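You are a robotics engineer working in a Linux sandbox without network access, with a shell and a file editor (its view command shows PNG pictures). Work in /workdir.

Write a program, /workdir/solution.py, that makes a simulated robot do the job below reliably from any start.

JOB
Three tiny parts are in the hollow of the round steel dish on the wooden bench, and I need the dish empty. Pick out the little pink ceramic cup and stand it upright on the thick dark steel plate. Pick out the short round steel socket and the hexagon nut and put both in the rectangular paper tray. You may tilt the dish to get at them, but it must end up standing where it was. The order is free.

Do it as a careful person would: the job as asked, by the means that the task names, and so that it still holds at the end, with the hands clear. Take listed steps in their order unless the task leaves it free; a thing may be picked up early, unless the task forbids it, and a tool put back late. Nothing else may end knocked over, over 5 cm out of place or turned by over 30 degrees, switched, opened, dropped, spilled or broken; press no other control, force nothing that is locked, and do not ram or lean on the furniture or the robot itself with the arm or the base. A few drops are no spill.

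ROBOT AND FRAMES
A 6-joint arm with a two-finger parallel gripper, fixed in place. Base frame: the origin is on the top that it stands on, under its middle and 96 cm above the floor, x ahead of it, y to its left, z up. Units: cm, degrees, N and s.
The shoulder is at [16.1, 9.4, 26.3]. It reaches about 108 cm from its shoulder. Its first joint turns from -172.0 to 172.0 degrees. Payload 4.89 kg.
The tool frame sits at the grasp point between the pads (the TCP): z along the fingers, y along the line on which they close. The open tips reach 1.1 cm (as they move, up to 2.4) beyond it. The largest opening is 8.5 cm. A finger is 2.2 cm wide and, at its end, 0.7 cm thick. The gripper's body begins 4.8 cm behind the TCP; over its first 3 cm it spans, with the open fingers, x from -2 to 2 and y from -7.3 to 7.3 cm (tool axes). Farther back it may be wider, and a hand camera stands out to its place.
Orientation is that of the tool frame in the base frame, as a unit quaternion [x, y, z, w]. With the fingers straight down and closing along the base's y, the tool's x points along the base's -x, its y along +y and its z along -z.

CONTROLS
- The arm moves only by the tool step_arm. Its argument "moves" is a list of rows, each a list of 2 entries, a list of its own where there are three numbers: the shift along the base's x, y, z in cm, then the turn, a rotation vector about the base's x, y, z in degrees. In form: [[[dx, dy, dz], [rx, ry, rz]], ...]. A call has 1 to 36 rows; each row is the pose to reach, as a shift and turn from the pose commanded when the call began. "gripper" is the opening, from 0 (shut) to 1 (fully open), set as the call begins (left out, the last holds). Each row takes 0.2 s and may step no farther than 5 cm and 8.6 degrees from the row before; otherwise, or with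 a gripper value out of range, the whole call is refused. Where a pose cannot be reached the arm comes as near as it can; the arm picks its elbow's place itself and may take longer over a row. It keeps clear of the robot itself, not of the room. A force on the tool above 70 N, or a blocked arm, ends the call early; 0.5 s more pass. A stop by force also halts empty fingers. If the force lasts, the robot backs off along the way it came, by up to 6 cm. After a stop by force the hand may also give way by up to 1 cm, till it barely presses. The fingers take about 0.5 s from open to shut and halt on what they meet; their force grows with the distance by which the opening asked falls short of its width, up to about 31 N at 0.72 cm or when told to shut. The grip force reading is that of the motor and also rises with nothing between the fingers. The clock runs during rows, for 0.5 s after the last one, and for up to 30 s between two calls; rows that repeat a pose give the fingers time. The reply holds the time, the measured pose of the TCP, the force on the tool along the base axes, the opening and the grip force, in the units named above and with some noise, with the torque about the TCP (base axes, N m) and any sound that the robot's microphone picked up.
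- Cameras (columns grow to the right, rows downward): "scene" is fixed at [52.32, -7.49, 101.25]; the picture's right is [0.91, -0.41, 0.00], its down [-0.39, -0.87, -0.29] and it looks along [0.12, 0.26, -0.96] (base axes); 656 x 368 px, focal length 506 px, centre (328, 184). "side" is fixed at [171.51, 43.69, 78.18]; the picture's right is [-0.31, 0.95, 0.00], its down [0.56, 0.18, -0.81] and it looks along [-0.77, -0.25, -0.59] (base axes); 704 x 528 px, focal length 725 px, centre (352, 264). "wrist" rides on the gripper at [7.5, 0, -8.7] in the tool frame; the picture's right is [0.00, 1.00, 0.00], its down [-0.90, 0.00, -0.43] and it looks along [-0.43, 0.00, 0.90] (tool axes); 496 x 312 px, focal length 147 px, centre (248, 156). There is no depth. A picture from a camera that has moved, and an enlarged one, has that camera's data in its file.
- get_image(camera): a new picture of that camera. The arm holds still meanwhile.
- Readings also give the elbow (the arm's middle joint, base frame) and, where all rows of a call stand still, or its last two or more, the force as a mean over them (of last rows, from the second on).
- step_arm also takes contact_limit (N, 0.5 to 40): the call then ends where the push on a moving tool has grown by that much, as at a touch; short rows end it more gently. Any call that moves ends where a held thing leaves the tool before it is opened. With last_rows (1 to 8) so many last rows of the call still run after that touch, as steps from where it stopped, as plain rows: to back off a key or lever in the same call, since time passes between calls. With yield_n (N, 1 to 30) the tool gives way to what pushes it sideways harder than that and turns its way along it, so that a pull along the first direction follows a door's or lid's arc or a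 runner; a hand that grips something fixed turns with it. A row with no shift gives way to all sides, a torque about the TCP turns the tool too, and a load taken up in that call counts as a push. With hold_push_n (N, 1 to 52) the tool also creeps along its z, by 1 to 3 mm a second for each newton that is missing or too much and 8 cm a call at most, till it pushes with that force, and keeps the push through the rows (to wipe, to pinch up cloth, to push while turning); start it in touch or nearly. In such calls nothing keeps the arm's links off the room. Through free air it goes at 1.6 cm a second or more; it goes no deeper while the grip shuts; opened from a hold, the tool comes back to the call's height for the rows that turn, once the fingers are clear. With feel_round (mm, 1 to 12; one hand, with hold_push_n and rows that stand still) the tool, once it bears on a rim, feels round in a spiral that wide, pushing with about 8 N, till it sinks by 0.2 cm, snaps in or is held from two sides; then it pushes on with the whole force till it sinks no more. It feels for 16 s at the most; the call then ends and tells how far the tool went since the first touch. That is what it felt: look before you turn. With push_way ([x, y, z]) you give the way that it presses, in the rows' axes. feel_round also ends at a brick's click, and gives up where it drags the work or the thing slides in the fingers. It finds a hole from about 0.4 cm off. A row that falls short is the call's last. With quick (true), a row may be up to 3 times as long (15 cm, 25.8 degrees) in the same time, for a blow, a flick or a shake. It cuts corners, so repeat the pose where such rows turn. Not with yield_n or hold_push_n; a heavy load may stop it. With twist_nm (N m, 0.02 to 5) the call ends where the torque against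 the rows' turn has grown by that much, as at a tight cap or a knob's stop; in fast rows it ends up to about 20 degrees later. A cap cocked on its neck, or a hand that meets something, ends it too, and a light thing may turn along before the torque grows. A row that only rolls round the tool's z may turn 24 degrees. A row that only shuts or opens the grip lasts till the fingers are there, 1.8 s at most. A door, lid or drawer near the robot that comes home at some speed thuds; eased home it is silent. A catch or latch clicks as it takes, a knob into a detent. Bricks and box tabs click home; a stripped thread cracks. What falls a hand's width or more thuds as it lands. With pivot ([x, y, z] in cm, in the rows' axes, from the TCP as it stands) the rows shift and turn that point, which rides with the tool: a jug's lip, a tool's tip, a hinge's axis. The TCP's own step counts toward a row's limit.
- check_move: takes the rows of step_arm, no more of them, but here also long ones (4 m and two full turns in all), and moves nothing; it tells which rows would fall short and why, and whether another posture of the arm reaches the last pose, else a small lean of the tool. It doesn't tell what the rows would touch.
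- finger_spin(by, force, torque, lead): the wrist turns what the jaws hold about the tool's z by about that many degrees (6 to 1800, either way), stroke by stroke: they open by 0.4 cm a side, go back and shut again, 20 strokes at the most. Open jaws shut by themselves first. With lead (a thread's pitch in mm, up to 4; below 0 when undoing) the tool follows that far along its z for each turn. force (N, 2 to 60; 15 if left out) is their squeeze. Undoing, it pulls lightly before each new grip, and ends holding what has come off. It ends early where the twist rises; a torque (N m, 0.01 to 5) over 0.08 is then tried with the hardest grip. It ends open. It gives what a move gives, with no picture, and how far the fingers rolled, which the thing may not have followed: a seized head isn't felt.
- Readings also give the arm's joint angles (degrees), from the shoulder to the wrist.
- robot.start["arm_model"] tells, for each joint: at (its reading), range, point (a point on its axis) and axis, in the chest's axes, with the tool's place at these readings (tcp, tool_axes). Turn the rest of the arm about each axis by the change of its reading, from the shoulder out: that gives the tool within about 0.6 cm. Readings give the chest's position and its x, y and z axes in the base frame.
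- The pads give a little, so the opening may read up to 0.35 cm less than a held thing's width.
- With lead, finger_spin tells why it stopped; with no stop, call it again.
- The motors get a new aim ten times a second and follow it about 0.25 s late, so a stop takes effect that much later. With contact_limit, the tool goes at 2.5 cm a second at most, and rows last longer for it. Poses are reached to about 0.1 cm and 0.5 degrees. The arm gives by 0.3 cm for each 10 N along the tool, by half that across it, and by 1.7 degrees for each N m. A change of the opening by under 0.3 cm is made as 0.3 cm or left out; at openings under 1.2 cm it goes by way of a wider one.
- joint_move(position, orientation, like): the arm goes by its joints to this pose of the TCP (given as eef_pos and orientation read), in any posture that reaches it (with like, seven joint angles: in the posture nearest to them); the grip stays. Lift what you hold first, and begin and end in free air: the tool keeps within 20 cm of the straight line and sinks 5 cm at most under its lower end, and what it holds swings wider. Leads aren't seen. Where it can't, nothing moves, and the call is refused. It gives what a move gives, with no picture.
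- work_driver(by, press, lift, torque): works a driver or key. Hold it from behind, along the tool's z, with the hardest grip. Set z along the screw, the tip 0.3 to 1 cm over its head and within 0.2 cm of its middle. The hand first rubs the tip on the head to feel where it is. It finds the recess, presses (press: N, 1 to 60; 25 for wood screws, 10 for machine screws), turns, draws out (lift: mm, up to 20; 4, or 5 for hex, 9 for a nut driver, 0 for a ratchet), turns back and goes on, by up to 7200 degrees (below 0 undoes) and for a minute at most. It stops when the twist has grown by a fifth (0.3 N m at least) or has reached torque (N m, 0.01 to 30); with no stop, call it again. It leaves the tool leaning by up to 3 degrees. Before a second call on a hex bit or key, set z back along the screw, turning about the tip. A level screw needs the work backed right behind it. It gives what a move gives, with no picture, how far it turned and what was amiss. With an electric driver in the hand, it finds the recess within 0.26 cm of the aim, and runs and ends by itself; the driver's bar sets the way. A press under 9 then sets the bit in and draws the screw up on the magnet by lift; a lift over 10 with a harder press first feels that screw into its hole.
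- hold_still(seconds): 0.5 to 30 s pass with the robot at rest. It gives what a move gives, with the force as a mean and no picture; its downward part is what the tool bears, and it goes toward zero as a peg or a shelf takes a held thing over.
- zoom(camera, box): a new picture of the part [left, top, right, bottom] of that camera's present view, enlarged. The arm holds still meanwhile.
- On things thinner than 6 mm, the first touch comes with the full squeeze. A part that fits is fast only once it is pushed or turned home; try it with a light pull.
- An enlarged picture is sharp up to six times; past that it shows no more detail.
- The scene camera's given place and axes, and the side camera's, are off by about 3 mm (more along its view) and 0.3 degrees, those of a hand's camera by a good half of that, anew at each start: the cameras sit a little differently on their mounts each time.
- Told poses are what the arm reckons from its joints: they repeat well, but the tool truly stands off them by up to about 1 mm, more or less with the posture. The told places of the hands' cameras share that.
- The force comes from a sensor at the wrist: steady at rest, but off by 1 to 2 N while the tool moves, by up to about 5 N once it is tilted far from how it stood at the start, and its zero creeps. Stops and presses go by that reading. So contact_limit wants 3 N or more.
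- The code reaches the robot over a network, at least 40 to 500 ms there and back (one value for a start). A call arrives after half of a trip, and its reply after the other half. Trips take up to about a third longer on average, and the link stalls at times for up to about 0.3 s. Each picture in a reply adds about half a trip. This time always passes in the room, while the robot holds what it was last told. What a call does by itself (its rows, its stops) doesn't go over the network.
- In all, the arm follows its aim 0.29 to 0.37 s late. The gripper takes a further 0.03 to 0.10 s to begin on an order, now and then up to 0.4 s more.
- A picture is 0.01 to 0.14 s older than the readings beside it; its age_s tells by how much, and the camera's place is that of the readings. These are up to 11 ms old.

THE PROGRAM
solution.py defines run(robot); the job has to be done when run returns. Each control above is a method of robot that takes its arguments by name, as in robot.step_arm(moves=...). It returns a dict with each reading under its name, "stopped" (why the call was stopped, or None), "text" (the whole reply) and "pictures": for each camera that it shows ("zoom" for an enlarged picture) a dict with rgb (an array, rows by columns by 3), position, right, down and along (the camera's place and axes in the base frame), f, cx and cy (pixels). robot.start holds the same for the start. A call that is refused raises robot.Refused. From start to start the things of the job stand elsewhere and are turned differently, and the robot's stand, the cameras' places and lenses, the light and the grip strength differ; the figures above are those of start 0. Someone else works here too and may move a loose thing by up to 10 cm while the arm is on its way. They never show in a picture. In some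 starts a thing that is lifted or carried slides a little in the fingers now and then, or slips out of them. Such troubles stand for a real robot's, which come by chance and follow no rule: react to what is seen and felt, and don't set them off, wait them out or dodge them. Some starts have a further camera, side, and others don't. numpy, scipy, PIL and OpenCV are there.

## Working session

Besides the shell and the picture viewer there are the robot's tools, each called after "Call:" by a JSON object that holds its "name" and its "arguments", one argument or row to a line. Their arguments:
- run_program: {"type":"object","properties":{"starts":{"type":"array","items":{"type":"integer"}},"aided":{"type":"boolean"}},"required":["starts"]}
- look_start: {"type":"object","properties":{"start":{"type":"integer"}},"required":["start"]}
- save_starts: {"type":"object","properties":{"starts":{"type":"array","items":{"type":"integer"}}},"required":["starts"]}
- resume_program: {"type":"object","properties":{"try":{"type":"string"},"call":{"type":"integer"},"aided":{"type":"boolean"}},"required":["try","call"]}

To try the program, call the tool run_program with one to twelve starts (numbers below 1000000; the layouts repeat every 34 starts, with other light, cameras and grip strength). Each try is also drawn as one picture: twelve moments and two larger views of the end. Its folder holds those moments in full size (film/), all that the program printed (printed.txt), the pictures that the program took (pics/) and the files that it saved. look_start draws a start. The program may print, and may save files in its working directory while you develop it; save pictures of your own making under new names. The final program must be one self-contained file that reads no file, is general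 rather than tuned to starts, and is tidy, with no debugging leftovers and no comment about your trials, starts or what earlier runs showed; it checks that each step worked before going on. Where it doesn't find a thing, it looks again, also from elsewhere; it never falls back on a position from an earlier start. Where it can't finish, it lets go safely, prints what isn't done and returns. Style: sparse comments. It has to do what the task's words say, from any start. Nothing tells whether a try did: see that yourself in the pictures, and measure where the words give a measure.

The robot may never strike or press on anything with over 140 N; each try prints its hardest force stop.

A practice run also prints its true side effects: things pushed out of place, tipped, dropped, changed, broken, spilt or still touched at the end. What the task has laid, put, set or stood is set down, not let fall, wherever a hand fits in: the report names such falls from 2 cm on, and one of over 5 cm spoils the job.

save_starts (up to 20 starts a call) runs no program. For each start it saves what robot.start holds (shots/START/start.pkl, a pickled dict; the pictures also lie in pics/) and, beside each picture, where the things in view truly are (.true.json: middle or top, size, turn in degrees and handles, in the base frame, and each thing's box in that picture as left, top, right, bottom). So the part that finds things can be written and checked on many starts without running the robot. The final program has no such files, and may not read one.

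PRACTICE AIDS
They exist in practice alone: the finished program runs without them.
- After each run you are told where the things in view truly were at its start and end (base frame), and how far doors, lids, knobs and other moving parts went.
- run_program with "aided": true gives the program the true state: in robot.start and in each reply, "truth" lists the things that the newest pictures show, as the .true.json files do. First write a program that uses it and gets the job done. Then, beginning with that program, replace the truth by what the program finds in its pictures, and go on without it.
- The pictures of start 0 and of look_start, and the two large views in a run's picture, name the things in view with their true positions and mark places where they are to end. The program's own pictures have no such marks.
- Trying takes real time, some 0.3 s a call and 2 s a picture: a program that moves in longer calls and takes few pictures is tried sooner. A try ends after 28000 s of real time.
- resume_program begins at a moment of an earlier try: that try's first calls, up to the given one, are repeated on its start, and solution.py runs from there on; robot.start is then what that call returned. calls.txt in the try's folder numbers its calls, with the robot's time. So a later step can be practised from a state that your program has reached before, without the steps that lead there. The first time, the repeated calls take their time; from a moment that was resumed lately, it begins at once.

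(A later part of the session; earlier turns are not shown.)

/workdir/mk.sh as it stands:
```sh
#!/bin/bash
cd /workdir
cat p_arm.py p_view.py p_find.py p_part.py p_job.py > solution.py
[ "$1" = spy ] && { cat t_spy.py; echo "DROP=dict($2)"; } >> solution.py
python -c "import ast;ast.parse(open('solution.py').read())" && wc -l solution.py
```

Call:
{"name": "run_program", "arguments": {
  "starts": [1190,1194,1199,1204,1209,1214],
  "aided": true
}}

```text
start 1190: the program ran to its end; ended at 296 s after 149 calls; force stops 0; side effects: none; picture: runs/033_start1190/film.png
truly, at the start (base frame, cm): ceramic nozzle middle [80.0, 22.0, -4.2], turned 0.0 degrees; thick steel plate middle [99.6, 21.0, -7.4], turned -114.0 degrees; socket middle [86.0, 20.0, -5.2], turned 0.0 degrees; paper tray middle [54.4, 13.0, -5.5], turned -35.0 degrees; nut middle [81.0, 17.0, -6.2], turned 0.0 degrees
truly, at the end (base frame, cm): ceramic nozzle middle [97.3, 21.9, -4.4], turned 43.0 degrees; thick steel plate middle [99.6, 21.0, -7.4], turned -114.0 degrees; socket middle [53.5, 11.1, -6.2], turned 39.0 degrees; paper tray middle [54.4, 13.0, -5.5], turned -35.0 degrees; nut middle [55.4, 14.4, -7.2], turned -5.0 degrees; steel parts dish middle [83.0, 20.0, -5.9], turned 0.0 degrees
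MOVED socket [86.0, 20.0, -5.2] -> [83.5, 21.7, -5.2] tilt 0 in pick/approach tcp [85.94, 19.92, 2.59]
The socket: it is not seen where it was.
Done.

start 1194: the program ran to its end; ended at 261 s after 153 calls; force stops 0; side effects: none; picture: runs/033_start1194/film.png
truly, at the start (base frame, cm): ceramic nozzle middle [72.0, 0.3, -4.2], turned 0.0 degrees; thick steel plate middle [109.6, 11.5, -7.4], turned 40.0 degrees; socket middle [78.0, -1.7, -5.2], turned 0.0 degrees; paper tray middle [49.0, -14.0, -5.5], turned 157.0 degrees; nut middle [73.0, -4.7, -6.2], turned 0.0 degrees; steel parts dish middle [75.0, -1.7, -5.9], turned 0.0 degrees
truly, at the end (base frame, cm): ceramic nozzle middle [105.6, 11.5, -4.4], turned 37.0 degrees; thick steel plate middle [109.6, 11.5, -7.4], turned 40.0 degrees; socket middle [49.7, -12.2, -6.2], turned -95.0 degrees; paper tray middle [49.0, -14.0, -5.5], turned 157.0 degrees; nut middle [48.2, -15.6, -7.2], turned 9.0 degrees; steel parts dish middle [75.0, -1.7, -5.9], turned 0.0 degrees
MOVED socket [78.0, -1.7, -5.2] -> [71.9, -1.5, -5.2] tilt 0 in pick/approach tcp [77.89, -1.68, 2.6]
The socket: it is not seen where it was.
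Done.

start 1199: the program ran to its end; ended at 226 s after 135 calls; force stops 0; side effects: none; picture: runs/033_start1199/film.png
truly, at the start (base frame, cm): ceramic nozzle middle [82.3, 12.0, -4.2], turned 0.0 degrees; thick steel plate middle [109.5, 18.1, -7.4], turned -177.0 degrees; socket middle [88.3, 10.0, -5.2], turned 0.0 degrees; paper tray middle [47.9, -5.2, -5.5], turned 126.0 degrees; nut middle [83.3, 7.0, -6.2], turned 0.0 degrees
truly, at the end (base frame, cm): ceramic nozzle middle [105.2, 15.4, -4.4], turned 40.0 degrees; thick steel plate middle [109.5, 18.1, -7.4], turned -177.0 degrees; socket middle [49.1, -4.0, -6.2], turned 26.0 degrees; paper tray middle [47.9, -5.2, -5.5], turned 126.0 degrees; nut middle [46.3, -6.3, -7.2], turned -24.0 degrees; steel parts dish middle [85.3, 10.0, -5.9], turned 0.0 degrees; right fitting bench drawer middle [82.8, 4.6, -21.9], slid to 0.0 (shut 0.0, open 38.5)
truly, parts that move: right fitting bench drawer slides from 0 (shut) to 385 (open) mm: 0 at the start, 0 to 0 on the way, 0 at the end
Done.

start 1204: the program ran to its end; ended at 292 s after 145 calls; force stops 0; side effects: none; picture: runs/033_start1204/film.png
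truly, at the start (base frame, cm): ceramic nozzle middle [21.9, -26.4, 3.8], turned -90.0 degrees; thick steel plate middle [31.1, -50.4, 0.6], turned 67.0 degrees; socket middle [19.9, -32.4, 2.8], turned -90.0 degrees; paper tray middle [31.7, 1.1, 2.5], turned -180.0 degrees; nut middle [16.9, -27.4, 1.8], turned -90.0 degrees
truly, at the end (base frame, cm): ceramic nozzle middle [33.4, -51.3, 3.6], turned -31.0 degrees; thick steel plate middle [31.1, -50.4, 0.6], turned 67.0 degrees; socket middle [31.4, 2.9, 1.8], turned -100.0 degrees; paper tray middle [31.7, 1.1, 2.5], turned -180.0 degrees; nut middle [34.1, 1.1, 0.8], turned -60.0 degrees; steel parts dish middle [19.9, -29.4, 2.1], turned -90.0 degrees
Done.

start 1209: the program ran to its end; ended at 251 s after 135 calls; force stops 0; side effects: none; picture: runs/033_start1209/film.png
truly, at the start (base frame, cm): ceramic nozzle middle [72.0, 15.6, -4.2], turned 0.0 degrees; thick steel plate middle [95.1, 27.5, -7.4], turned -23.0 degrees; socket middle [78.0, 13.6, -5.2], turned 0.0 degrees; paper tray middle [65.0, -6.0, -5.5], turned 155.0 degrees; nut middle [73.0, 10.6, -6.2], turned 0.0 degrees; steel parts dish middle [75.0, 13.6, -5.9], turned 0.0 degrees
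truly, at the end (base frame, cm): ceramic nozzle middle [94.1, 25.2, -4.4], turned 46.0 degrees; thick steel plate middle [95.1, 27.5, -7.4], turned -23.0 degrees; socket middle [63.9, -7.6, -6.2], turned 55.0 degrees; paper tray middle [65.0, -6.0, -5.5], turned 155.0 degrees; nut middle [65.6, -4.4, -7.2], turned 5.0 degrees; steel parts dish middle [75.0, 13.6, -5.9], turned 0.0 degrees; right fitting bench drawer middle [82.8, 14.6, -21.9], slid to 0.0 (shut 0.0, open 38.5)
truly, parts that move: right fitting bench drawer slides from 0 (shut) to 385 (open) mm: 0 at the start, 0 to 0 on the way, 0 at the end
Done.

start 1214: the program ran to its end; ended at 238 s after 135 calls; force stops 0; side effects: none; picture: runs/033_start1214/film.png
truly, at the start (base frame, cm): ceramic nozzle middle [72.0, 13.2, -4.2], turned 0.0 degrees; thick steel plate middle [93.6, 26.2, -7.4], turned -87.0 degrees; socket middle [78.0, 11.2, -5.2], turned 0.0 degrees; paper tray middle [46.2, -7.2, -5.5], turned -74.0 degrees; nut middle [73.0, 8.2, -6.2], turned 0.0 degrees
truly, at the end (base frame, cm): ceramic nozzle middle [91.1, 25.9, -4.4], turned 48.0 degrees; thick steel plate middle [93.6, 26.2, -7.4], turned -87.0 degrees; socket middle [47.8, -6.9, -6.2], turned 6.0 degrees; paper tray middle [46.2, -7.2, -5.5], turned -74.0 degrees; nut middle [44.4, -7.9, -7.2], turned -44.0 degrees; steel parts dish middle [75.0, 11.2, -5.9], turned 0.0 degrees
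Done.
```

```bash
cd /workdir && for d in runs/033_start*; do echo $d; grep -n -m8 -E "best|find_dish" $d/trace.txt | cut -c1-170; done
```

```text
runs/033_start1190
1:   > best  [0.21, [53.43, 8.68, -21.39, 0.0]] 1.5s
2:1 4.8 survey/_fd2/find_dish [54.63, 25.76, 30.01] [28. 15. -0.] [-0.8, 0.6, 0.0] 8.53    
3:2 pic 0 survey/_fd2/find_dish/scene
4:3 pic 1 survey/_fd2/find_dish
5:   > best  [0.69, [82.71, 20.12, -6.3, 0.0]] 3.5s
8:4 12.0 survey/_fd2/find_dish/grip [54.62, 25.76, 30.01] [28. 15. -0.] [-0.6, 0.4, 0.0] 8.53    
9:6 16.7 survey/_fd2/find_dish/look/approach [85.09, 24.85, 18.96] [15.  0.  0.] [-0.2, 0.4, -0.7] 8.53    
11:7 pic 2 survey/_fd2/find_dish/look
runs/033_start1194
1:   > best  [0.29, [-4.62, 31.15, -15.05, 0.0]] 1.4s
2:1 3.6 survey/_fd2/find_dish [58.34, 17.14, 30.01] [18. 15.  0.] [-0.3, 0.3, 0.3] 8.51    
3:2 pic 0 survey/_fd2/find_dish/scene
4:3 pic 1 survey/_fd2/find_dish
5:   > best  [0.63, [74.19, -1.64, -7.32, 0.0]] 3.5s
8:4 9.5 survey/_fd2/find_dish/grip [58.33, 17.14, 30.0] [18. 15.  0.] [-0.3, 0.3, 0.4] 8.51    
9:6 13.4 survey/_fd2/find_dish/look/approach [77.75, 2.24, 17.99] [-1.  0. -0.] [0.3, 0.9, 0.1] 8.51    
11:7 pic 2 survey/_fd2/find_dish/look
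runs/033_start1199
1:   > best  [0.23, [125.36, 0.77, -19.8, 0.0]] 1.2s
2:1 4.7 survey/_fd2/find_dish [57.16, 20.18, 29.99] [21. 15.  0.] [0.0, -0.2, 0.3] 8.53    
3:2 pic 0 survey/_fd2/find_dish/scene
4:3 pic 1 survey/_fd2/find_dish
5:   > best  [0.63, [85.4, 10.01, -5.49, 0.0]] 2.6s
8:4 9.2 survey/_fd2/find_dish/grip [57.16, 20.17, 29.99] [21. 15.  0.] [0.5, -0.3, 0.1] 8.53    
9:6 13.2 survey/_fd2/find_dish/look/approach [88.35, 14.38, 19.83] [ 7.  0. -0.] [-0.1, 0.4, 0.2] 8.53    
11:7 pic 2 survey/_fd2/find_dish/look
runs/033_start1204
1:   > best  [0.23, [3.55, 6.83, 10.39, 0.0]] 1.4s
2:1 5.5 survey/_fd2/find_dish [39.46, -43.61, 30.01] [-52.  15.  -0.] [0.2, 0.0, -0.1] 8.52    
3:2 pic 0 survey/_fd2/find_dish/scene
4:3 pic 1 survey/_fd2/find_dish
5:   > best  [0.22, [19.43, 13.08, 10.47, 0.0]] 3.6s
6:4 13.8 survey/_fd2/find_dish [13.17, -54.5, 30.01] [-83.  15.  -0.] [-0.3, 0.0, -0.4] 8.52    
7:5 pic 2 survey/_fd2/find_dish/scene
8:6 pic 3 survey/_fd2/find_dish
runs/033_start1209
1:   > best  [0.25, [62.49, -6.09, -42.47, 0.0]] 1.5s
2:1 3.9 survey/_fd2/find_dish [52.66, 29.12, 29.98] [32. 15. -0.] [0.2, 0.1, 0.1] 8.52    
3:2 pic 0 survey/_fd2/find_dish/scene
4:3 pic 1 survey/_fd2/find_dish
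5:   > best  [0.71, [75.3, 13.21, -6.26, 0.0]] 3.6s
8:4 10.4 survey/_fd2/find_dish/grip [52.65, 29.11, 29.98] [32. 15. -0.] [0.3, -0.2, -0.1] 8.52    
9:6 14.6 survey/_fd2/find_dish/look/approach [78.03, 17.76, 19.05] [11.  0.  0.] [0.1, 0.2, 0.5] 8.52    
11:7 pic 2 survey/_fd2/find_dish/look
runs/033_start1214
1:   > best  [0.2, [12.45, -48.55, -19.55, 0.0]] 1.3s
2:1 6.0 survey/_fd2/find_dish [59.1, 14.44, 29.99] [15. 15. -0.] [0.5, -0.1, 0.5] 8.52    
3:2 pic 0 survey/_fd2/find_dish/scene
4:3 pic 1 survey/_fd2/find_dish
5:   > best  [0.66, [75.02, 11.53, -6.37, 0.0]] 3.5s
8:4 11.8 survey/_fd2/find_dish/grip [59.09, 14.4, 30.0] [15. 15.  0.] [0.8, -0.3, 0.7] 8.52    
9:6 14.8 survey/_fd2/find_dish/look/approach [77.82, 16.08, 18.93] [10.  0. -0.] [0.0, 0.5, 0.3] 8.52    
11:7 pic 2 survey/_fd2/find_dish/look
```

View /workdir/runs/033_start1199/film.png

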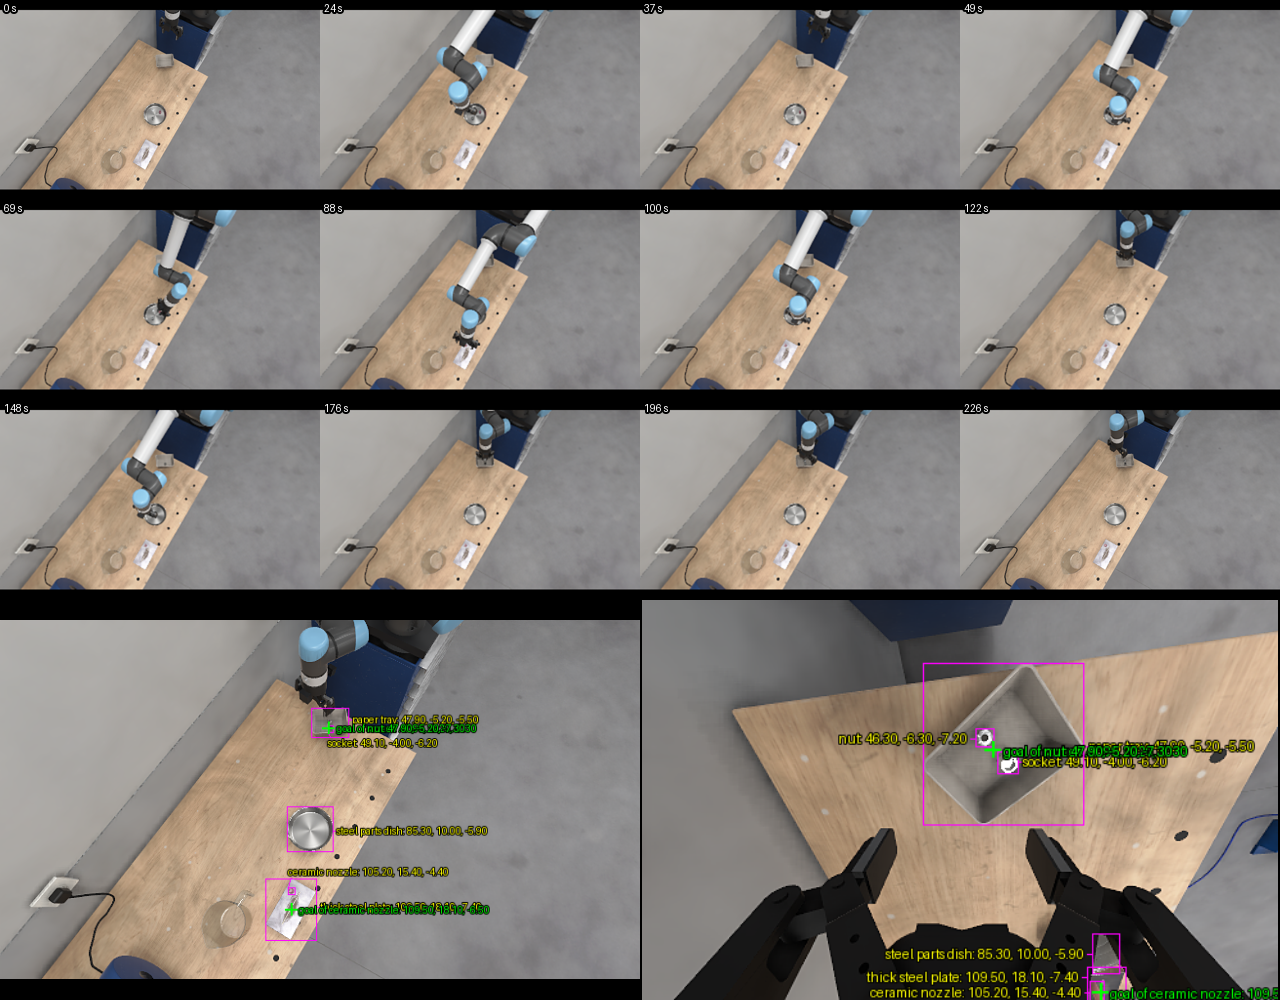

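```bash
cd /workdir && ./mk.sh && cp solution.py final_v2.py && grep -n -i -E "truth|spy|pickle|open\(|DROP|debug" solution.py; awk 'length>120' solution.py | wc -l; grep -n "print(" solution.py; grep -n "#" solution.py; md5sum solution.py
```

```text
1240 solution.py
1158:            self.lower_and_open(pose[2] - 2)
1162:    def lower_and_open(self, lowest):
1188:                    self.lower_and_open(self.bench.z)
0
1228:                print(f"The {kind}: {trouble}.")
1238:        print(f"Stopped: {trouble}.")
1240:    print(f"Not in place: {', '.join(left)}." if left else "Done.")
16:# Joint, distance along its axis, radius.
409:    # The dog holes run along the front edge.
440:        # Of the pictures from one stand, only the one that shows most of a place counts.
448:# Profiles as (distance from the middle, radius), and the radii of the bore at both ends.
452:# Points spread through a part's core: across in cm, along in half lengths.
540:            # The flanks of a lying socket mirror the wood, so its grey back has to show where it is.
575:# Least match scores.
643:                # The whole hand stays on one side of the sloping wall.
651:            # The side of the handle isn't known, so all of its reach counts as a tight place.
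730:    # Moving
792:    # Looking
885:        # A fan of places in front of the arm ranks above weak matches and below good ones.
976:        # A part that leans on something or is half hidden fits its outline poorly.
1016:    # Handling
1117:        # A part that is found again just where it was lost from sight may only be hidden from the hand.
1136:            # A low part needs the tips right by the ground, so that is found by touch.
1195:    # The job
b05eb73cb31218315abb04807bb8bd4e  solution.py
```

Call:
{"name": "run_program", "arguments": {
  "starts": [2054,2055,2056,2057,2058,2059,2060,2061,2062,2063,2064,2065]
}}

```text
start 2054: the program ran to its end; ended at 256 s after 142 calls; force stops 0; side effects: none; picture: runs/034_start2054/film.png
truly, at the start (base frame, cm): ceramic nozzle middle [21.9, -26.4, 3.8], turned -90.0 degrees; thick steel plate middle [31.1, -50.4, 0.6], turned 67.0 degrees; socket middle [19.9, -32.4, 2.8], turned -90.0 degrees; paper tray middle [31.7, 1.1, 2.5], turned -180.0 degrees; nut middle [16.9, -27.4, 1.8], turned -90.0 degrees
truly, at the end (base frame, cm): ceramic nozzle middle [33.5, -51.4, 3.6], turned -31.0 degrees; thick steel plate middle [31.1, -50.4, 0.6], turned 67.0 degrees; socket middle [31.6, 3.0, 1.8], turned -104.0 degrees; paper tray middle [31.7, 1.1, 2.5], turned -180.0 degrees; nut middle [31.7, -0.6, 0.8], turned -150.0 degrees; steel parts dish middle [19.9, -29.4, 2.1], turned -90.0 degrees
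Done.

start 2055: the program ran to its end; ended at 242 s after 150 calls; force stops 0; side effects: none; picture: runs/034_start2055/film.png
truly, at the start (base frame, cm): ceramic nozzle middle [72.0, 27.0, -4.2], turned 0.0 degrees; thick steel plate middle [93.6, 15.4, -7.4], turned 88.0 degrees; socket middle [78.0, 25.0, -5.2], turned 0.0 degrees; paper tray middle [49.7, 15.4, -5.5], turned 42.0 degrees; nut middle [73.0, 22.0, -6.2], turned 0.0 degrees; steel parts dish middle [75.0, 25.0, -5.9], turned 0.0 degrees
truly, at the end (base frame, cm): ceramic nozzle middle [91.0, 15.6, -4.4], turned 41.0 degrees; thick steel plate middle [93.6, 15.4, -7.4], turned 88.0 degrees; socket middle [50.9, 14.2, -6.2], turned -5.0 degrees; paper tray middle [49.7, 15.4, -5.5], turned 42.0 degrees; nut middle [48.5, 16.7, -7.2], turned -107.0 degrees; steel parts dish middle [75.0, 25.0, -5.9], turned 0.0 degrees
The socket: it is not seen where it was.
Done.

start 2056: the program ran to its end; ended at 244 s after 150 calls; force stops 0; side effects: none; picture: runs/034_start2056/film.png
truly, at the start (base frame, cm): ceramic nozzle middle [81.2, 22.0, -4.2], turned 0.0 degrees; thick steel plate middle [102.8, 21.5, -7.4], turned -88.0 degrees; socket middle [87.2, 20.0, -5.2], turned 0.0 degrees; paper tray middle [53.2, 13.4, -5.5], turned 21.0 degrees; nut middle [82.2, 17.0, -6.2], turned 0.0 degrees; steel parts dish middle [84.2, 20.0, -5.9], turned 0.0 degrees
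truly, at the end (base frame, cm): ceramic nozzle middle [100.4, 21.5, -4.4], turned 32.0 degrees; thick steel plate middle [102.8, 21.5, -7.4], turned -88.0 degrees; socket middle [52.5, 15.4, -6.2], turned -59.0 degrees; paper tray middle [53.2, 13.4, -5.5], turned 21.0 degrees; nut middle [53.9, 11.5, -7.2], turned -129.0 degrees; steel parts dish middle [84.2, 20.0, -5.9], turned 0.0 degrees; right fitting bench drawer middle [82.8, 14.6, -21.9], slid to 0.0 (shut 0.0, open 38.5)
truly, parts that move: right fitting bench drawer slides from 0 (shut) to 385 (open) mm: 0 at the start, 0 to 0 on the way, 0 at the end
The socket: it is not seen where it was.
Done.

start 2057: the program ran to its end; ended at 260 s after 132 calls; force stops 0; side effects: none; picture: runs/034_start2057/film.png
truly, at the start (base frame, cm): ceramic nozzle middle [72.0, -2.5, -4.2], turned 0.0 degrees; thick steel plate middle [105.1, 9.8, -7.4], turned 96.0 degrees; socket middle [78.0, -4.5, -5.2], turned 0.0 degrees; paper tray middle [50.8, -11.9, -5.5], turned 127.0 degrees; nut middle [73.0, -7.5, -6.2], turned 0.0 degrees; steel parts dish middle [75.0, -4.5, -5.9], turned 0.0 degrees
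truly, at the end (base frame, cm): ceramic nozzle middle [102.8, 9.4, -4.4], turned 25.0 degrees; thick steel plate middle [105.1, 9.8, -7.4], turned 96.0 degrees; socket middle [49.2, -12.9, -6.2], turned 45.0 degrees; paper tray middle [50.8, -11.9, -5.5], turned 127.0 degrees; nut middle [52.2, -10.8, -7.2], turned -23.0 degrees; steel parts dish middle [75.0, -4.5, -5.9], turned 0.0 degrees
Done.

start 2058: the program ran to its end; ended at 240 s after 151 calls; force stops 0; side effects: none; picture: runs/034_start2058/film.png
truly, at the start (base frame, cm): ceramic nozzle middle [61.2, -17.0, 3.8], turned -180.0 degrees; thick steel plate middle [19.4, -27.6, 0.6], turned -161.0 degrees; socket middle [55.2, -15.0, 2.8], turned -180.0 degrees; paper tray middle [78.5, -15.0, 2.5], turned -28.0 degrees; nut middle [60.2, -12.0, 1.8], turned -180.0 degrees; measuring jug middle [23.3, -10.6, 7.3], turned 0.0 degrees
truly, at the end (base frame, cm): ceramic nozzle middle [20.3, -29.8, 3.6], turned 171.0 degrees; thick steel plate middle [19.4, -27.6, 0.6], turned -161.0 degrees; socket middle [80.5, -16.3, 1.8], turned -118.0 degrees; paper tray middle [78.5, -15.0, 2.5], turned -28.0 degrees; nut middle [76.5, -13.8, 0.8], turned 122.0 degrees; steel parts dish middle [58.2, -15.0, 2.1], turned 180.0 degrees
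The socket: it is not seen where it was.
Done.

start 2059: the program ran to its end; ended at 238 s after 132 calls; force stops 0; side effects: none; picture: runs/034_start2059/film.png
truly, at the start (base frame, cm): ceramic nozzle middle [72.0, 15.6, -4.2], turned 0.0 degrees; thick steel plate middle [95.1, 27.5, -7.4], turned -23.0 degrees; socket middle [78.0, 13.6, -5.2], turned 0.0 degrees; paper tray middle [65.0, -6.0, -5.5], turned 155.0 degrees; nut middle [73.0, 10.6, -6.2], turned 0.0 degrees; steel parts dish middle [75.0, 13.6, -5.9], turned 0.0 degrees
truly, at the end (base frame, cm): ceramic nozzle middle [94.3, 25.2, -4.4], turned 46.0 degrees; thick steel plate middle [95.1, 27.5, -7.4], turned -23.0 degrees; socket middle [65.6, -4.4, -6.2], turned 55.0 degrees; paper tray middle [65.0, -6.0, -5.5], turned 155.0 degrees; nut middle [64.3, -7.7, -7.2], turned 6.0 degrees; steel parts dish middle [75.0, 13.6, -5.9], turned 0.0 degrees; right fitting bench drawer middle [82.8, 14.6, -21.9], slid to 0.0 (shut 0.0, open 38.5)
truly, parts that move: right fitting bench drawer slides from 0 (shut) to 385 (open) mm: 0 at the start, 0 to 0 on the way, 0 at the end
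Done.

start 2060: the program ran to its end; ended at 246 s after 146 calls; force stops 0; side effects: none; picture: runs/034_start2060/film.png
truly, at the start (base frame, cm): ceramic nozzle middle [76.7, 22.0, -4.2], turned 0.0 degrees; thick steel plate middle [93.8, 20.0, -7.4], turned -90.0 degrees; socket middle [82.7, 20.0, -5.2], turned 0.0 degrees; paper tray middle [46.7, 28.8, -5.5], turned 108.0 degrees; nut middle [77.7, 17.0, -6.2], turned 0.0 degrees
truly, at the end (base frame, cm): ceramic nozzle middle [91.3, 20.0, -4.4], turned 44.0 degrees; thick steel plate middle [93.8, 20.0, -7.4], turned -90.0 degrees; socket middle [44.8, 27.8, -6.2], turned 47.0 degrees; paper tray middle [46.7, 28.8, -5.5], turned 108.0 degrees; nut middle [48.4, 29.2, -7.2], turned -43.0 degrees; steel parts dish middle [79.7, 20.0, -5.9], turned 0.0 degrees
truly, parts that move: right fitting bench drawer slides from 0 (shut) to 385 (open) mm: 0 at the start, 0 to 0 on the way, 0 at the end
The socket: it is not seen where it was.
Done.

start 2061: the program ran to its end; ended at 242 s after 154 calls; force stops 0; side effects: none; picture: runs/034_start2061/film.png
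truly, at the start (base frame, cm): ceramic nozzle middle [77.2, 22.0, -4.2], turned 0.0 degrees; thick steel plate middle [103.6, 31.4, -7.4], turned -39.0 degrees; socket middle [83.2, 20.0, -5.2], turned 0.0 degrees; paper tray middle [72.0, 1.4, -5.5], turned 94.0 degrees; nut middle [78.2, 17.0, -6.2], turned 0.0 degrees
truly, at the end (base frame, cm): ceramic nozzle middle [100.9, 30.3, -4.4], turned 48.0 degrees; thick steel plate middle [103.6, 31.4, -7.4], turned -39.0 degrees; socket middle [73.6, 1.4, -6.2], turned 21.0 degrees; paper tray middle [72.0, 1.4, -5.5], turned 94.0 degrees; nut middle [70.1, 1.3, -7.2], turned -56.0 degrees; steel parts dish middle [80.2, 20.0, -5.9], turned 0.0 degrees; right fitting bench drawer middle [82.8, 14.6, -21.9], slid to 0.0 (shut 0.0, open 38.5); measuring jug middle [115.1, 15.6, -0.7], turned 180.0 degrees
truly, parts that move: right fitting bench drawer slides from 0 (shut) to 385 (open) mm: 0 at the start, 0 to 0 on the way, 0 at the end
The socket: it is not seen where it was.
Done.

start 2062: the program ran to its end; ended at 266 s after 132 calls; force stops 0; side effects: none; picture: runs/034_start2062/film.png
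truly, at the start (base frame, cm): ceramic nozzle middle [72.0, 16.7, -4.2], turned 0.0 degrees; thick steel plate middle [100.4, 27.8, -7.4], turned -42.0 degrees; socket middle [78.0, 14.7, -5.2], turned 0.0 degrees; paper tray middle [63.3, 29.8, -5.5], turned 172.0 degrees; nut middle [73.0, 11.7, -6.2], turned 0.0 degrees
truly, at the end (base frame, cm): ceramic nozzle middle [96.5, 27.8, -4.4], turned 48.0 degrees; thick steel plate middle [100.4, 27.8, -7.4], turned -42.0 degrees; socket middle [63.3, 31.3, -6.2], turned 73.0 degrees; paper tray middle [63.3, 29.8, -5.5], turned 171.0 degrees; nut middle [62.9, 27.9, -7.2], turned 22.0 degrees; steel parts dish middle [75.0, 14.7, -5.9], turned 0.0 degrees
Done.

start 2063: the program ran to its end; ended at 274 s after 132 calls; force stops 0; side effects: none; picture: runs/034_start2063/film.png
truly, at the start (base frame, cm): ceramic nozzle middle [43.3, -12.2, 3.8], turned -45.0 degrees; thick steel plate middle [45.5, -37.2, 0.6], turned -151.0 degrees; socket middle [46.2, -17.9, 2.8], turned -45.0 degrees; paper tray middle [30.6, 10.6, 2.5], turned 120.0 degrees; nut middle [40.5, -16.5, 1.8], turned -45.0 degrees; measuring jug middle [65.7, -43.6, 7.3], turned 135.0 degrees; steel parts dish middle [44.1, -15.7, 2.1], turned -45.0 degrees
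truly, at the end (base frame, cm): ceramic nozzle middle [46.6, -39.4, 3.6], turned -9.0 degrees; thick steel plate middle [45.5, -37.2, 0.6], turned -151.0 degrees; socket middle [31.6, 11.2, 1.8], turned 14.0 degrees; paper tray middle [30.6, 10.6, 2.5], turned 120.0 degrees; nut middle [29.0, 9.8, 0.8], turned -31.0 degrees; steel parts dish middle [44.1, -15.7, 2.1], turned -45.0 degrees; right fitting bench drawer middle [33.5, -12.8, -13.9], slid to 0.0 (shut 0.0, open 38.5)
truly, parts that move: right fitting bench drawer slides from 0 (shut) to 385 (open) mm: 0 at the start, 0 to 0 on the way, 0 at the end; left fitting bench drawer slides from 0 (shut) to 385 (open) mm: 0 at the start, 0 to 0 on the way, 0 at the end
Done.

start 2064: the program ran to its end; ended at 223 s after 132 calls; force stops 0; side effects: none; picture: runs/034_start2064/film.png
truly, at the start (base frame, cm): ceramic nozzle middle [72.0, 13.2, -4.2], turned 0.0 degrees; thick steel plate middle [93.6, 26.2, -7.4], turned -87.0 degrees; socket middle [78.0, 11.2, -5.2], turned 0.0 degrees; paper tray middle [46.2, -7.2, -5.5], turned -74.0 degrees; nut middle [73.0, 8.2, -6.2], turned 0.0 degrees; steel parts dish middle [75.0, 11.2, -5.9], turned 0.0 degrees
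truly, at the end (base frame, cm): ceramic nozzle middle [91.1, 26.0, -4.4], turned 48.0 degrees; thick steel plate middle [93.6, 26.2, -7.4], turned -87.0 degrees; socket middle [44.3, -7.9, -6.2], turned 5.0 degrees; paper tray middle [46.2, -7.2, -5.5], turned -74.0 degrees; nut middle [47.9, -6.7, -7.2], turned -44.0 degrees; steel parts dish middle [75.0, 11.2, -5.9], turned 0.0 degrees
Done.

start 2065: the program ran to its end; ended at 251 s after 136 calls; force stops 0; side effects: none; picture: runs/034_start2065/film.png
truly, at the start (base frame, cm): ceramic nozzle middle [79.1, 17.0, -4.2], turned 0.0 degrees; thick steel plate middle [99.3, 9.7, -7.4], turned 72.0 degrees; socket middle [85.1, 15.0, -5.2], turned 0.0 degrees; paper tray middle [58.9, 22.2, -5.5], turned 36.0 degrees; nut middle [80.1, 12.0, -6.2], turned 0.0 degrees
truly, at the end (base frame, cm): ceramic nozzle middle [96.9, 10.6, -4.4], turned 37.0 degrees; thick steel plate middle [99.3, 9.7, -7.4], turned 72.0 degrees; socket middle [57.8, 23.8, -6.2], turned -64.0 degrees; paper tray middle [58.9, 22.2, -5.5], turned 36.0 degrees; nut middle [59.9, 20.8, -7.2], turned 65.0 degrees; steel parts dish middle [82.1, 15.0, -5.9], turned 0.0 degrees
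Done.
```

View /workdir/runs/034_start2062/film.png

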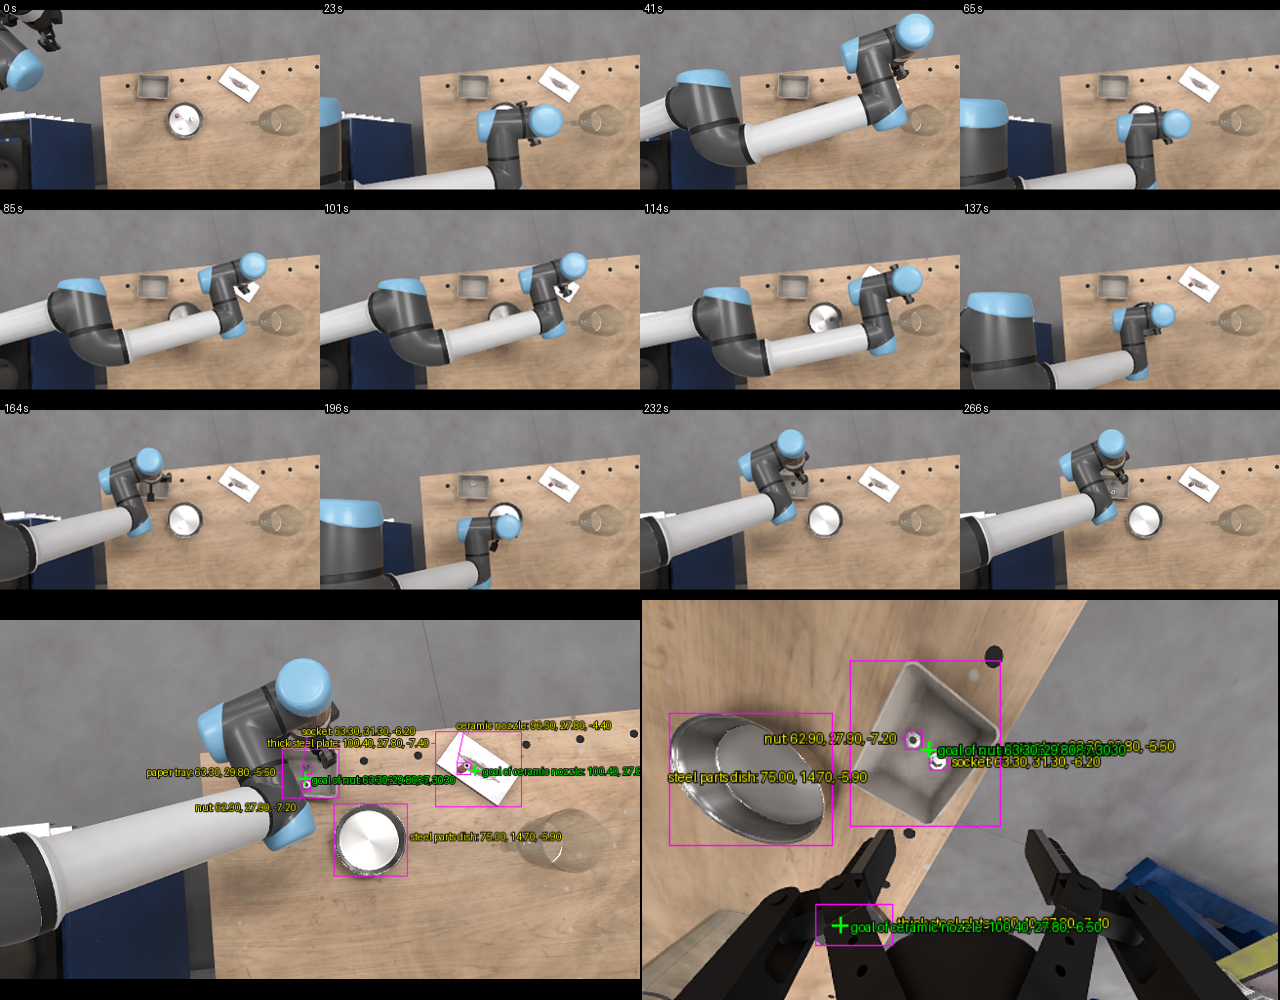

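Call:
{"name": "run_program", "arguments": {
  "starts": [2067,2073]
}}

```text
start 2067: the simulator could not run this start; take another

start 2073: the simulator could not run this start; take another
```

Call:
{"name": "run_program", "arguments": {
  "starts": [2040,2041,2042,2043,2044,2045,2046,2047,2048,2049,2050,2051]
}}

```text
start 2040: the program ran to its end; ended at 264 s after 172 calls; force stops 0; side effects: none; picture: runs/036_start2040/film.png
truly, at the start (base frame, cm): ceramic nozzle middle [80.0, 22.0, -4.2], turned 0.0 degrees; thick steel plate middle [99.6, 21.0, -7.4], turned -114.0 degrees; socket middle [86.0, 20.0, -5.2], turned 0.0 degrees; paper tray middle [54.4, 13.0, -5.5], turned -35.0 degrees; nut middle [81.0, 17.0, -6.2], turned 0.0 degrees
truly, at the end (base frame, cm): ceramic nozzle middle [97.2, 22.2, -4.4], turned 44.0 degrees; thick steel plate middle [99.6, 21.0, -7.4], turned -114.0 degrees; socket middle [55.4, 14.6, -6.8], turned -36.0 degrees; paper tray middle [54.4, 13.0, -5.5], turned -35.0 degrees; nut middle [53.2, 11.5, -7.2], turned -5.0 degrees; steel parts dish middle [83.0, 20.0, -5.9], turned 0.0 degrees
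The socket: it slipped from the fingers.
Done.

start 2041: the program ran to its end; ended at 236 s after 132 calls; force stops 0; side effects: none; picture: runs/036_start2041/film.png
truly, at the start (base frame, cm): ceramic nozzle middle [72.0, 25.7, -4.2], turned 0.0 degrees; thick steel plate middle [94.1, 5.3, -7.4], turned -163.0 degrees; socket middle [78.0, 23.7, -5.2], turned 0.0 degrees; paper tray middle [65.6, -2.4, -5.5], turned -128.0 degrees; nut middle [73.0, 20.7, -6.2], turned 0.0 degrees; steel parts dish middle [75.0, 23.7, -5.9], turned 0.0 degrees
truly, at the end (base frame, cm): ceramic nozzle middle [94.9, 2.9, -4.4], turned 33.0 degrees; thick steel plate middle [94.1, 5.3, -7.4], turned -163.0 degrees; socket middle [66.9, -3.5, -6.2], turned -56.0 degrees; paper tray middle [65.6, -2.4, -5.5], turned -128.0 degrees; nut middle [64.2, -1.3, -7.2], turned -98.0 degrees; steel parts dish middle [75.0, 23.7, -5.9], turned 0.0 degrees
Done.

start 2042: the program ran to its end; ended at 557 s after 279 calls; force stops 0; side effects: none; picture: runs/036_start2042/film.png
truly, at the start (base frame, cm): ceramic nozzle middle [85.1, 17.0, -4.2], turned 0.0 degrees; thick steel plate middle [105.4, 12.6, -7.4], turned -93.0 degrees; socket middle [91.1, 15.0, -5.2], turned 0.0 degrees; paper tray middle [54.6, 18.4, -5.5], turned -139.0 degrees; nut middle [86.1, 12.0, -6.2], turned 0.0 degrees
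truly, at the end (base frame, cm): ceramic nozzle middle [107.9, 12.4, -4.4], turned -135.0 degrees; thick steel plate middle [105.4, 12.6, -7.4], turned -93.0 degrees; socket middle [56.0, 17.1, -6.2], turned -58.0 degrees; paper tray middle [54.6, 18.4, -5.5], turned -139.0 degrees; nut middle [53.4, 19.8, -7.2], turned -140.0 degrees; steel parts dish middle [88.1, 15.0, -5.9], turned 0.0 degrees
The cup: it slid in the fingers.
The cup: it slid in the fingers.
The nut: it slipped from the fingers.
Done.

start 2043: the program ran to its end; ended at 262 s after 152 calls; force stops 0; side effects: none; picture: runs/036_start2043/film.png
truly, at the start (base frame, cm): ceramic nozzle middle [72.0, 3.8, -4.2], turned 0.0 degrees; thick steel plate middle [102.5, 11.9, -7.4], turned 18.0 degrees; socket middle [78.0, 1.8, -5.2], turned 0.0 degrees; paper tray middle [55.5, -11.4, -5.5], turned -17.0 degrees; nut middle [73.0, -1.2, -6.2], turned 0.0 degrees; steel parts dish middle [75.0, 1.8, -5.9], turned 0.0 degrees
truly, at the end (base frame, cm): ceramic nozzle middle [98.8, 13.2, -4.4], turned 40.0 degrees; thick steel plate middle [102.5, 11.9, -7.4], turned 18.0 degrees; socket middle [55.9, -9.8, -6.2], turned -86.0 degrees; paper tray middle [55.5, -11.4, -5.5], turned -17.0 degrees; nut middle [54.9, -13.0, -7.2], turned 13.0 degrees; steel parts dish middle [75.0, 1.8, -5.9], turned 0.0 degrees
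The socket: it is not seen where it was.
Done.

start 2044: the program ran to its end; ended at 261 s after 132 calls; force stops 0; side effects: none; picture: runs/036_start2044/film.png
truly, at the start (base frame, cm): ceramic nozzle middle [72.0, 0.3, -4.2], turned 0.0 degrees; thick steel plate middle [109.6, 11.5, -7.4], turned 40.0 degrees; socket middle [78.0, -1.7, -5.2], turned 0.0 degrees; paper tray middle [49.0, -14.0, -5.5], turned 157.0 degrees; nut middle [73.0, -4.7, -6.2], turned 0.0 degrees; steel parts dish middle [75.0, -1.7, -5.9], turned 0.0 degrees
truly, at the end (base frame, cm): ceramic nozzle middle [105.4, 11.5, -4.4], turned 38.0 degrees; thick steel plate middle [109.6, 11.5, -7.4], turned 40.0 degrees; socket middle [49.4, -12.2, -6.2], turned 76.0 degrees; paper tray middle [49.0, -14.0, -5.5], turned 157.0 degrees; nut middle [48.2, -15.7, -7.2], turned 8.0 degrees; steel parts dish middle [75.0, -1.7, -5.9], turned 0.0 degrees
truly, parts that move: right fitting bench drawer slides from 0 (shut) to 385 (open) mm: 0 at the start, 0 to 0 on the way, 0 at the end
Done.

start 2045: the program ran to its end; ended at 245 s after 137 calls; force stops 0; side effects: none; picture: runs/036_start2045/film.png
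truly, at the start (base frame, cm): ceramic nozzle middle [77.0, 15.7, -4.2], turned 0.0 degrees; thick steel plate middle [100.6, 28.8, -7.4], turned -50.0 degrees; socket middle [83.0, 13.7, -5.2], turned 0.0 degrees; paper tray middle [68.9, -9.7, -5.5], turned 50.0 degrees; nut middle [78.0, 10.7, -6.2], turned 0.0 degrees; dish cloth middle [-1.9, -0.3, 0.1], its own corners [[-17.8, -15.9, 0.2], [12.5, -16.1, 0.2], [13.4, 14.3, 0.1], [-16.9, 14.5, 0.1]], 100% lying open
truly, at the end (base frame, cm): ceramic nozzle middle [98.7, 27.0, -4.4], turned 36.0 degrees; thick steel plate middle [100.6, 28.8, -7.4], turned -50.0 degrees; socket middle [68.6, -9.6, -6.2], turned -18.0 degrees; paper tray middle [69.0, -9.4, -5.5], turned 50.0 degrees; nut middle [70.5, -7.5, -7.2], turned -38.0 degrees; steel parts dish middle [80.0, 13.7, -5.9], turned 0.0 degrees
Done.

start 2046: the program ran to its end; ended at 221 s after 132 calls; force stops 0; side effects: none; picture: runs/036_start2046/film.png
truly, at the start (base frame, cm): ceramic nozzle middle [91.0, 12.0, -4.2], turned 0.0 degrees; thick steel plate middle [109.4, 7.7, -7.4], turned -92.0 degrees; socket middle [97.0, 10.0, -5.2], turned 0.0 degrees; paper tray middle [55.0, 0.9, -5.5], turned -98.0 degrees; nut middle [92.0, 7.0, -6.2], turned 0.0 degrees
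truly, at the end (base frame, cm): ceramic nozzle middle [106.9, 7.8, -4.4], turned 35.0 degrees; thick steel plate middle [109.4, 7.7, -7.4], turned -92.0 degrees; socket middle [53.1, 0.9, -6.2], turned -10.0 degrees; paper tray middle [55.0, 0.9, -5.5], turned -97.0 degrees; nut middle [56.8, 0.6, -7.2], turned -67.0 degrees; right fitting bench drawer middle [82.8, 4.6, -21.9], slid to 0.0 (shut 0.0, open 38.5); steel parts dish middle [94.0, 10.0, -5.9], turned 0.0 degrees
truly, parts that move: right fitting bench drawer slides from 0 (shut) to 385 (open) mm: 0 at the start, 0 to 0 on the way, 0 at the end
Done.

start 2047: the program ran to its end; ended at 209 s after 138 calls; force stops 0; side effects: none; picture: runs/036_start2047/film.png
truly, at the start (base frame, cm): ceramic nozzle middle [77.0, 4.6, -4.2], turned 0.0 degrees; thick steel plate middle [89.5, 21.7, -7.4], turned 170.0 degrees; socket middle [83.0, 2.6, -5.2], turned 0.0 degrees; paper tray middle [57.4, -1.5, -5.5], turned -37.0 degrees; nut middle [78.0, -0.4, -6.2], turned 0.0 degrees; steel parts dish middle [80.0, 2.6, -5.9], turned 0.0 degrees
truly, at the end (base frame, cm): ceramic nozzle middle [90.0, 24.0, -4.4], turned 47.0 degrees; thick steel plate middle [89.5, 21.7, -7.4], turned 170.0 degrees; socket middle [56.1, -2.9, -6.2], turned 50.0 degrees; paper tray middle [57.4, -1.5, -5.5], turned -37.0 degrees; nut middle [58.4, -0.1, -7.2], turned -6.0 degrees; steel parts dish middle [80.0, 2.6, -5.9], turned 0.0 degrees
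Done.

start 2048: the program ran to its end; ended at 217 s after 134 calls; force stops 0; side effects: none; picture: runs/036_start2048/film.png
truly, at the start (base frame, cm): ceramic nozzle middle [72.0, 17.0, -4.2], turned 0.0 degrees; thick steel plate middle [100.5, 27.0, -7.4], turned 141.0 degrees; socket middle [78.0, 15.0, -5.2], turned 0.0 degrees; paper tray middle [51.0, 7.3, -5.5], turned -98.0 degrees; nut middle [73.0, 12.0, -6.2], turned 0.0 degrees
truly, at the end (base frame, cm): ceramic nozzle middle [96.6, 26.9, -4.4], turned 47.0 degrees; thick steel plate middle [100.5, 27.0, -7.4], turned 141.0 degrees; socket middle [49.0, 7.4, -6.2], turned -17.0 degrees; paper tray middle [51.0, 7.3, -5.5], turned -98.0 degrees; nut middle [52.7, 7.0, -7.2], turned -67.0 degrees; steel parts dish middle [75.0, 15.0, -5.9], turned 0.0 degrees; right fitting bench drawer middle [82.8, 14.6, -21.9], slid to 0.0 (shut 0.0, open 38.5)
truly, parts that move: right fitting bench drawer slides from 0 (shut) to 385 (open) mm: 0 at the start, 0 to 0 on the way, 0 at the end
Done.

start 2049: the program ran to its end; ended at 282 s after 140 calls; force stops 0; side effects: none; picture: runs/036_start2049/film.png
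truly, at the start (base frame, cm): ceramic nozzle middle [82.3, 12.0, -4.2], turned 0.0 degrees; thick steel plate middle [109.5, 18.1, -7.4], turned -177.0 degrees; socket middle [88.3, 10.0, -5.2], turned 0.0 degrees; paper tray middle [47.9, -5.2, -5.5], turned 126.0 degrees; nut middle [83.3, 7.0, -6.2], turned 0.0 degrees
truly, at the end (base frame, cm): ceramic nozzle middle [105.1, 15.2, -4.4], turned 40.0 degrees; thick steel plate middle [109.5, 18.1, -7.4], turned -177.0 degrees; socket middle [49.4, -7.4, -6.2], turned -32.0 degrees; paper tray middle [47.9, -5.2, -5.5], turned 126.0 degrees; nut middle [46.4, -3.3, -7.2], turned -84.0 degrees; steel parts dish middle [85.3, 10.0, -5.9], turned 0.0 degrees
Done.

start 2050: the program ran to its end; ended at 246 s after 155 calls; force stops 0; side effects: none; picture: runs/036_start2050/film.png
truly, at the start (base frame, cm): ceramic nozzle middle [41.4, -10.3, 3.8], turned -45.0 degrees; thick steel plate middle [56.8, -25.2, 0.6], turned -124.0 degrees; socket middle [44.3, -16.0, 2.8], turned -45.0 degrees; paper tray middle [37.3, 7.7, 2.5], turned -100.0 degrees; nut middle [38.6, -14.5, 1.8], turned -45.0 degrees; steel parts dish middle [42.1, -13.8, 2.1], turned -45.0 degrees
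truly, at the end (base frame, cm): ceramic nozzle middle [58.8, -26.5, 3.6], turned 4.0 degrees; thick steel plate middle [56.8, -25.2, 0.6], turned -124.0 degrees; socket middle [35.3, 7.7, 1.8], turned -30.0 degrees; paper tray middle [37.3, 7.7, 2.5], turned -100.0 degrees; nut middle [38.6, 4.8, 1.2], turned 50.0 degrees; steel parts dish middle [42.1, -13.8, 2.1], turned -45.0 degrees
The nut: it slipped from the fingers.
Done.

start 2051: the program ran to its end; ended at 270 s after 156 calls; force stops 0; side effects: none; picture: runs/036_start2051/film.png
truly, at the start (base frame, cm): ceramic nozzle middle [85.7, 22.0, -4.2], turned 0.0 degrees; thick steel plate middle [102.6, 22.9, -7.4], turned 94.0 degrees; socket middle [91.7, 20.0, -5.2], turned 0.0 degrees; paper tray middle [57.3, 5.5, -5.5], turned 166.0 degrees; nut middle [86.7, 17.0, -6.2], turned 0.0 degrees
truly, at the end (base frame, cm): ceramic nozzle middle [100.0, 22.7, -4.4], turned 34.0 degrees; thick steel plate middle [102.6, 22.9, -7.4], turned 94.0 degrees; socket middle [59.3, 5.0, -6.2], turned 10.0 degrees; paper tray middle [57.3, 5.5, -5.5], turned 166.0 degrees; nut middle [54.9, 6.0, -7.2], turned -44.0 degrees; steel parts dish middle [88.7, 20.0, -5.9], turned 0.0 degrees; right fitting bench drawer middle [82.8, 14.6, -21.9], slid to 0.0 (shut 0.0, open 38.5)
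truly, parts that move: right fitting bench drawer slides from 0 (shut) to 385 (open) mm: 0 at the start, 0 to 0 on the way, 0 at the end
The socket: it is not seen where it was.
Done.
```

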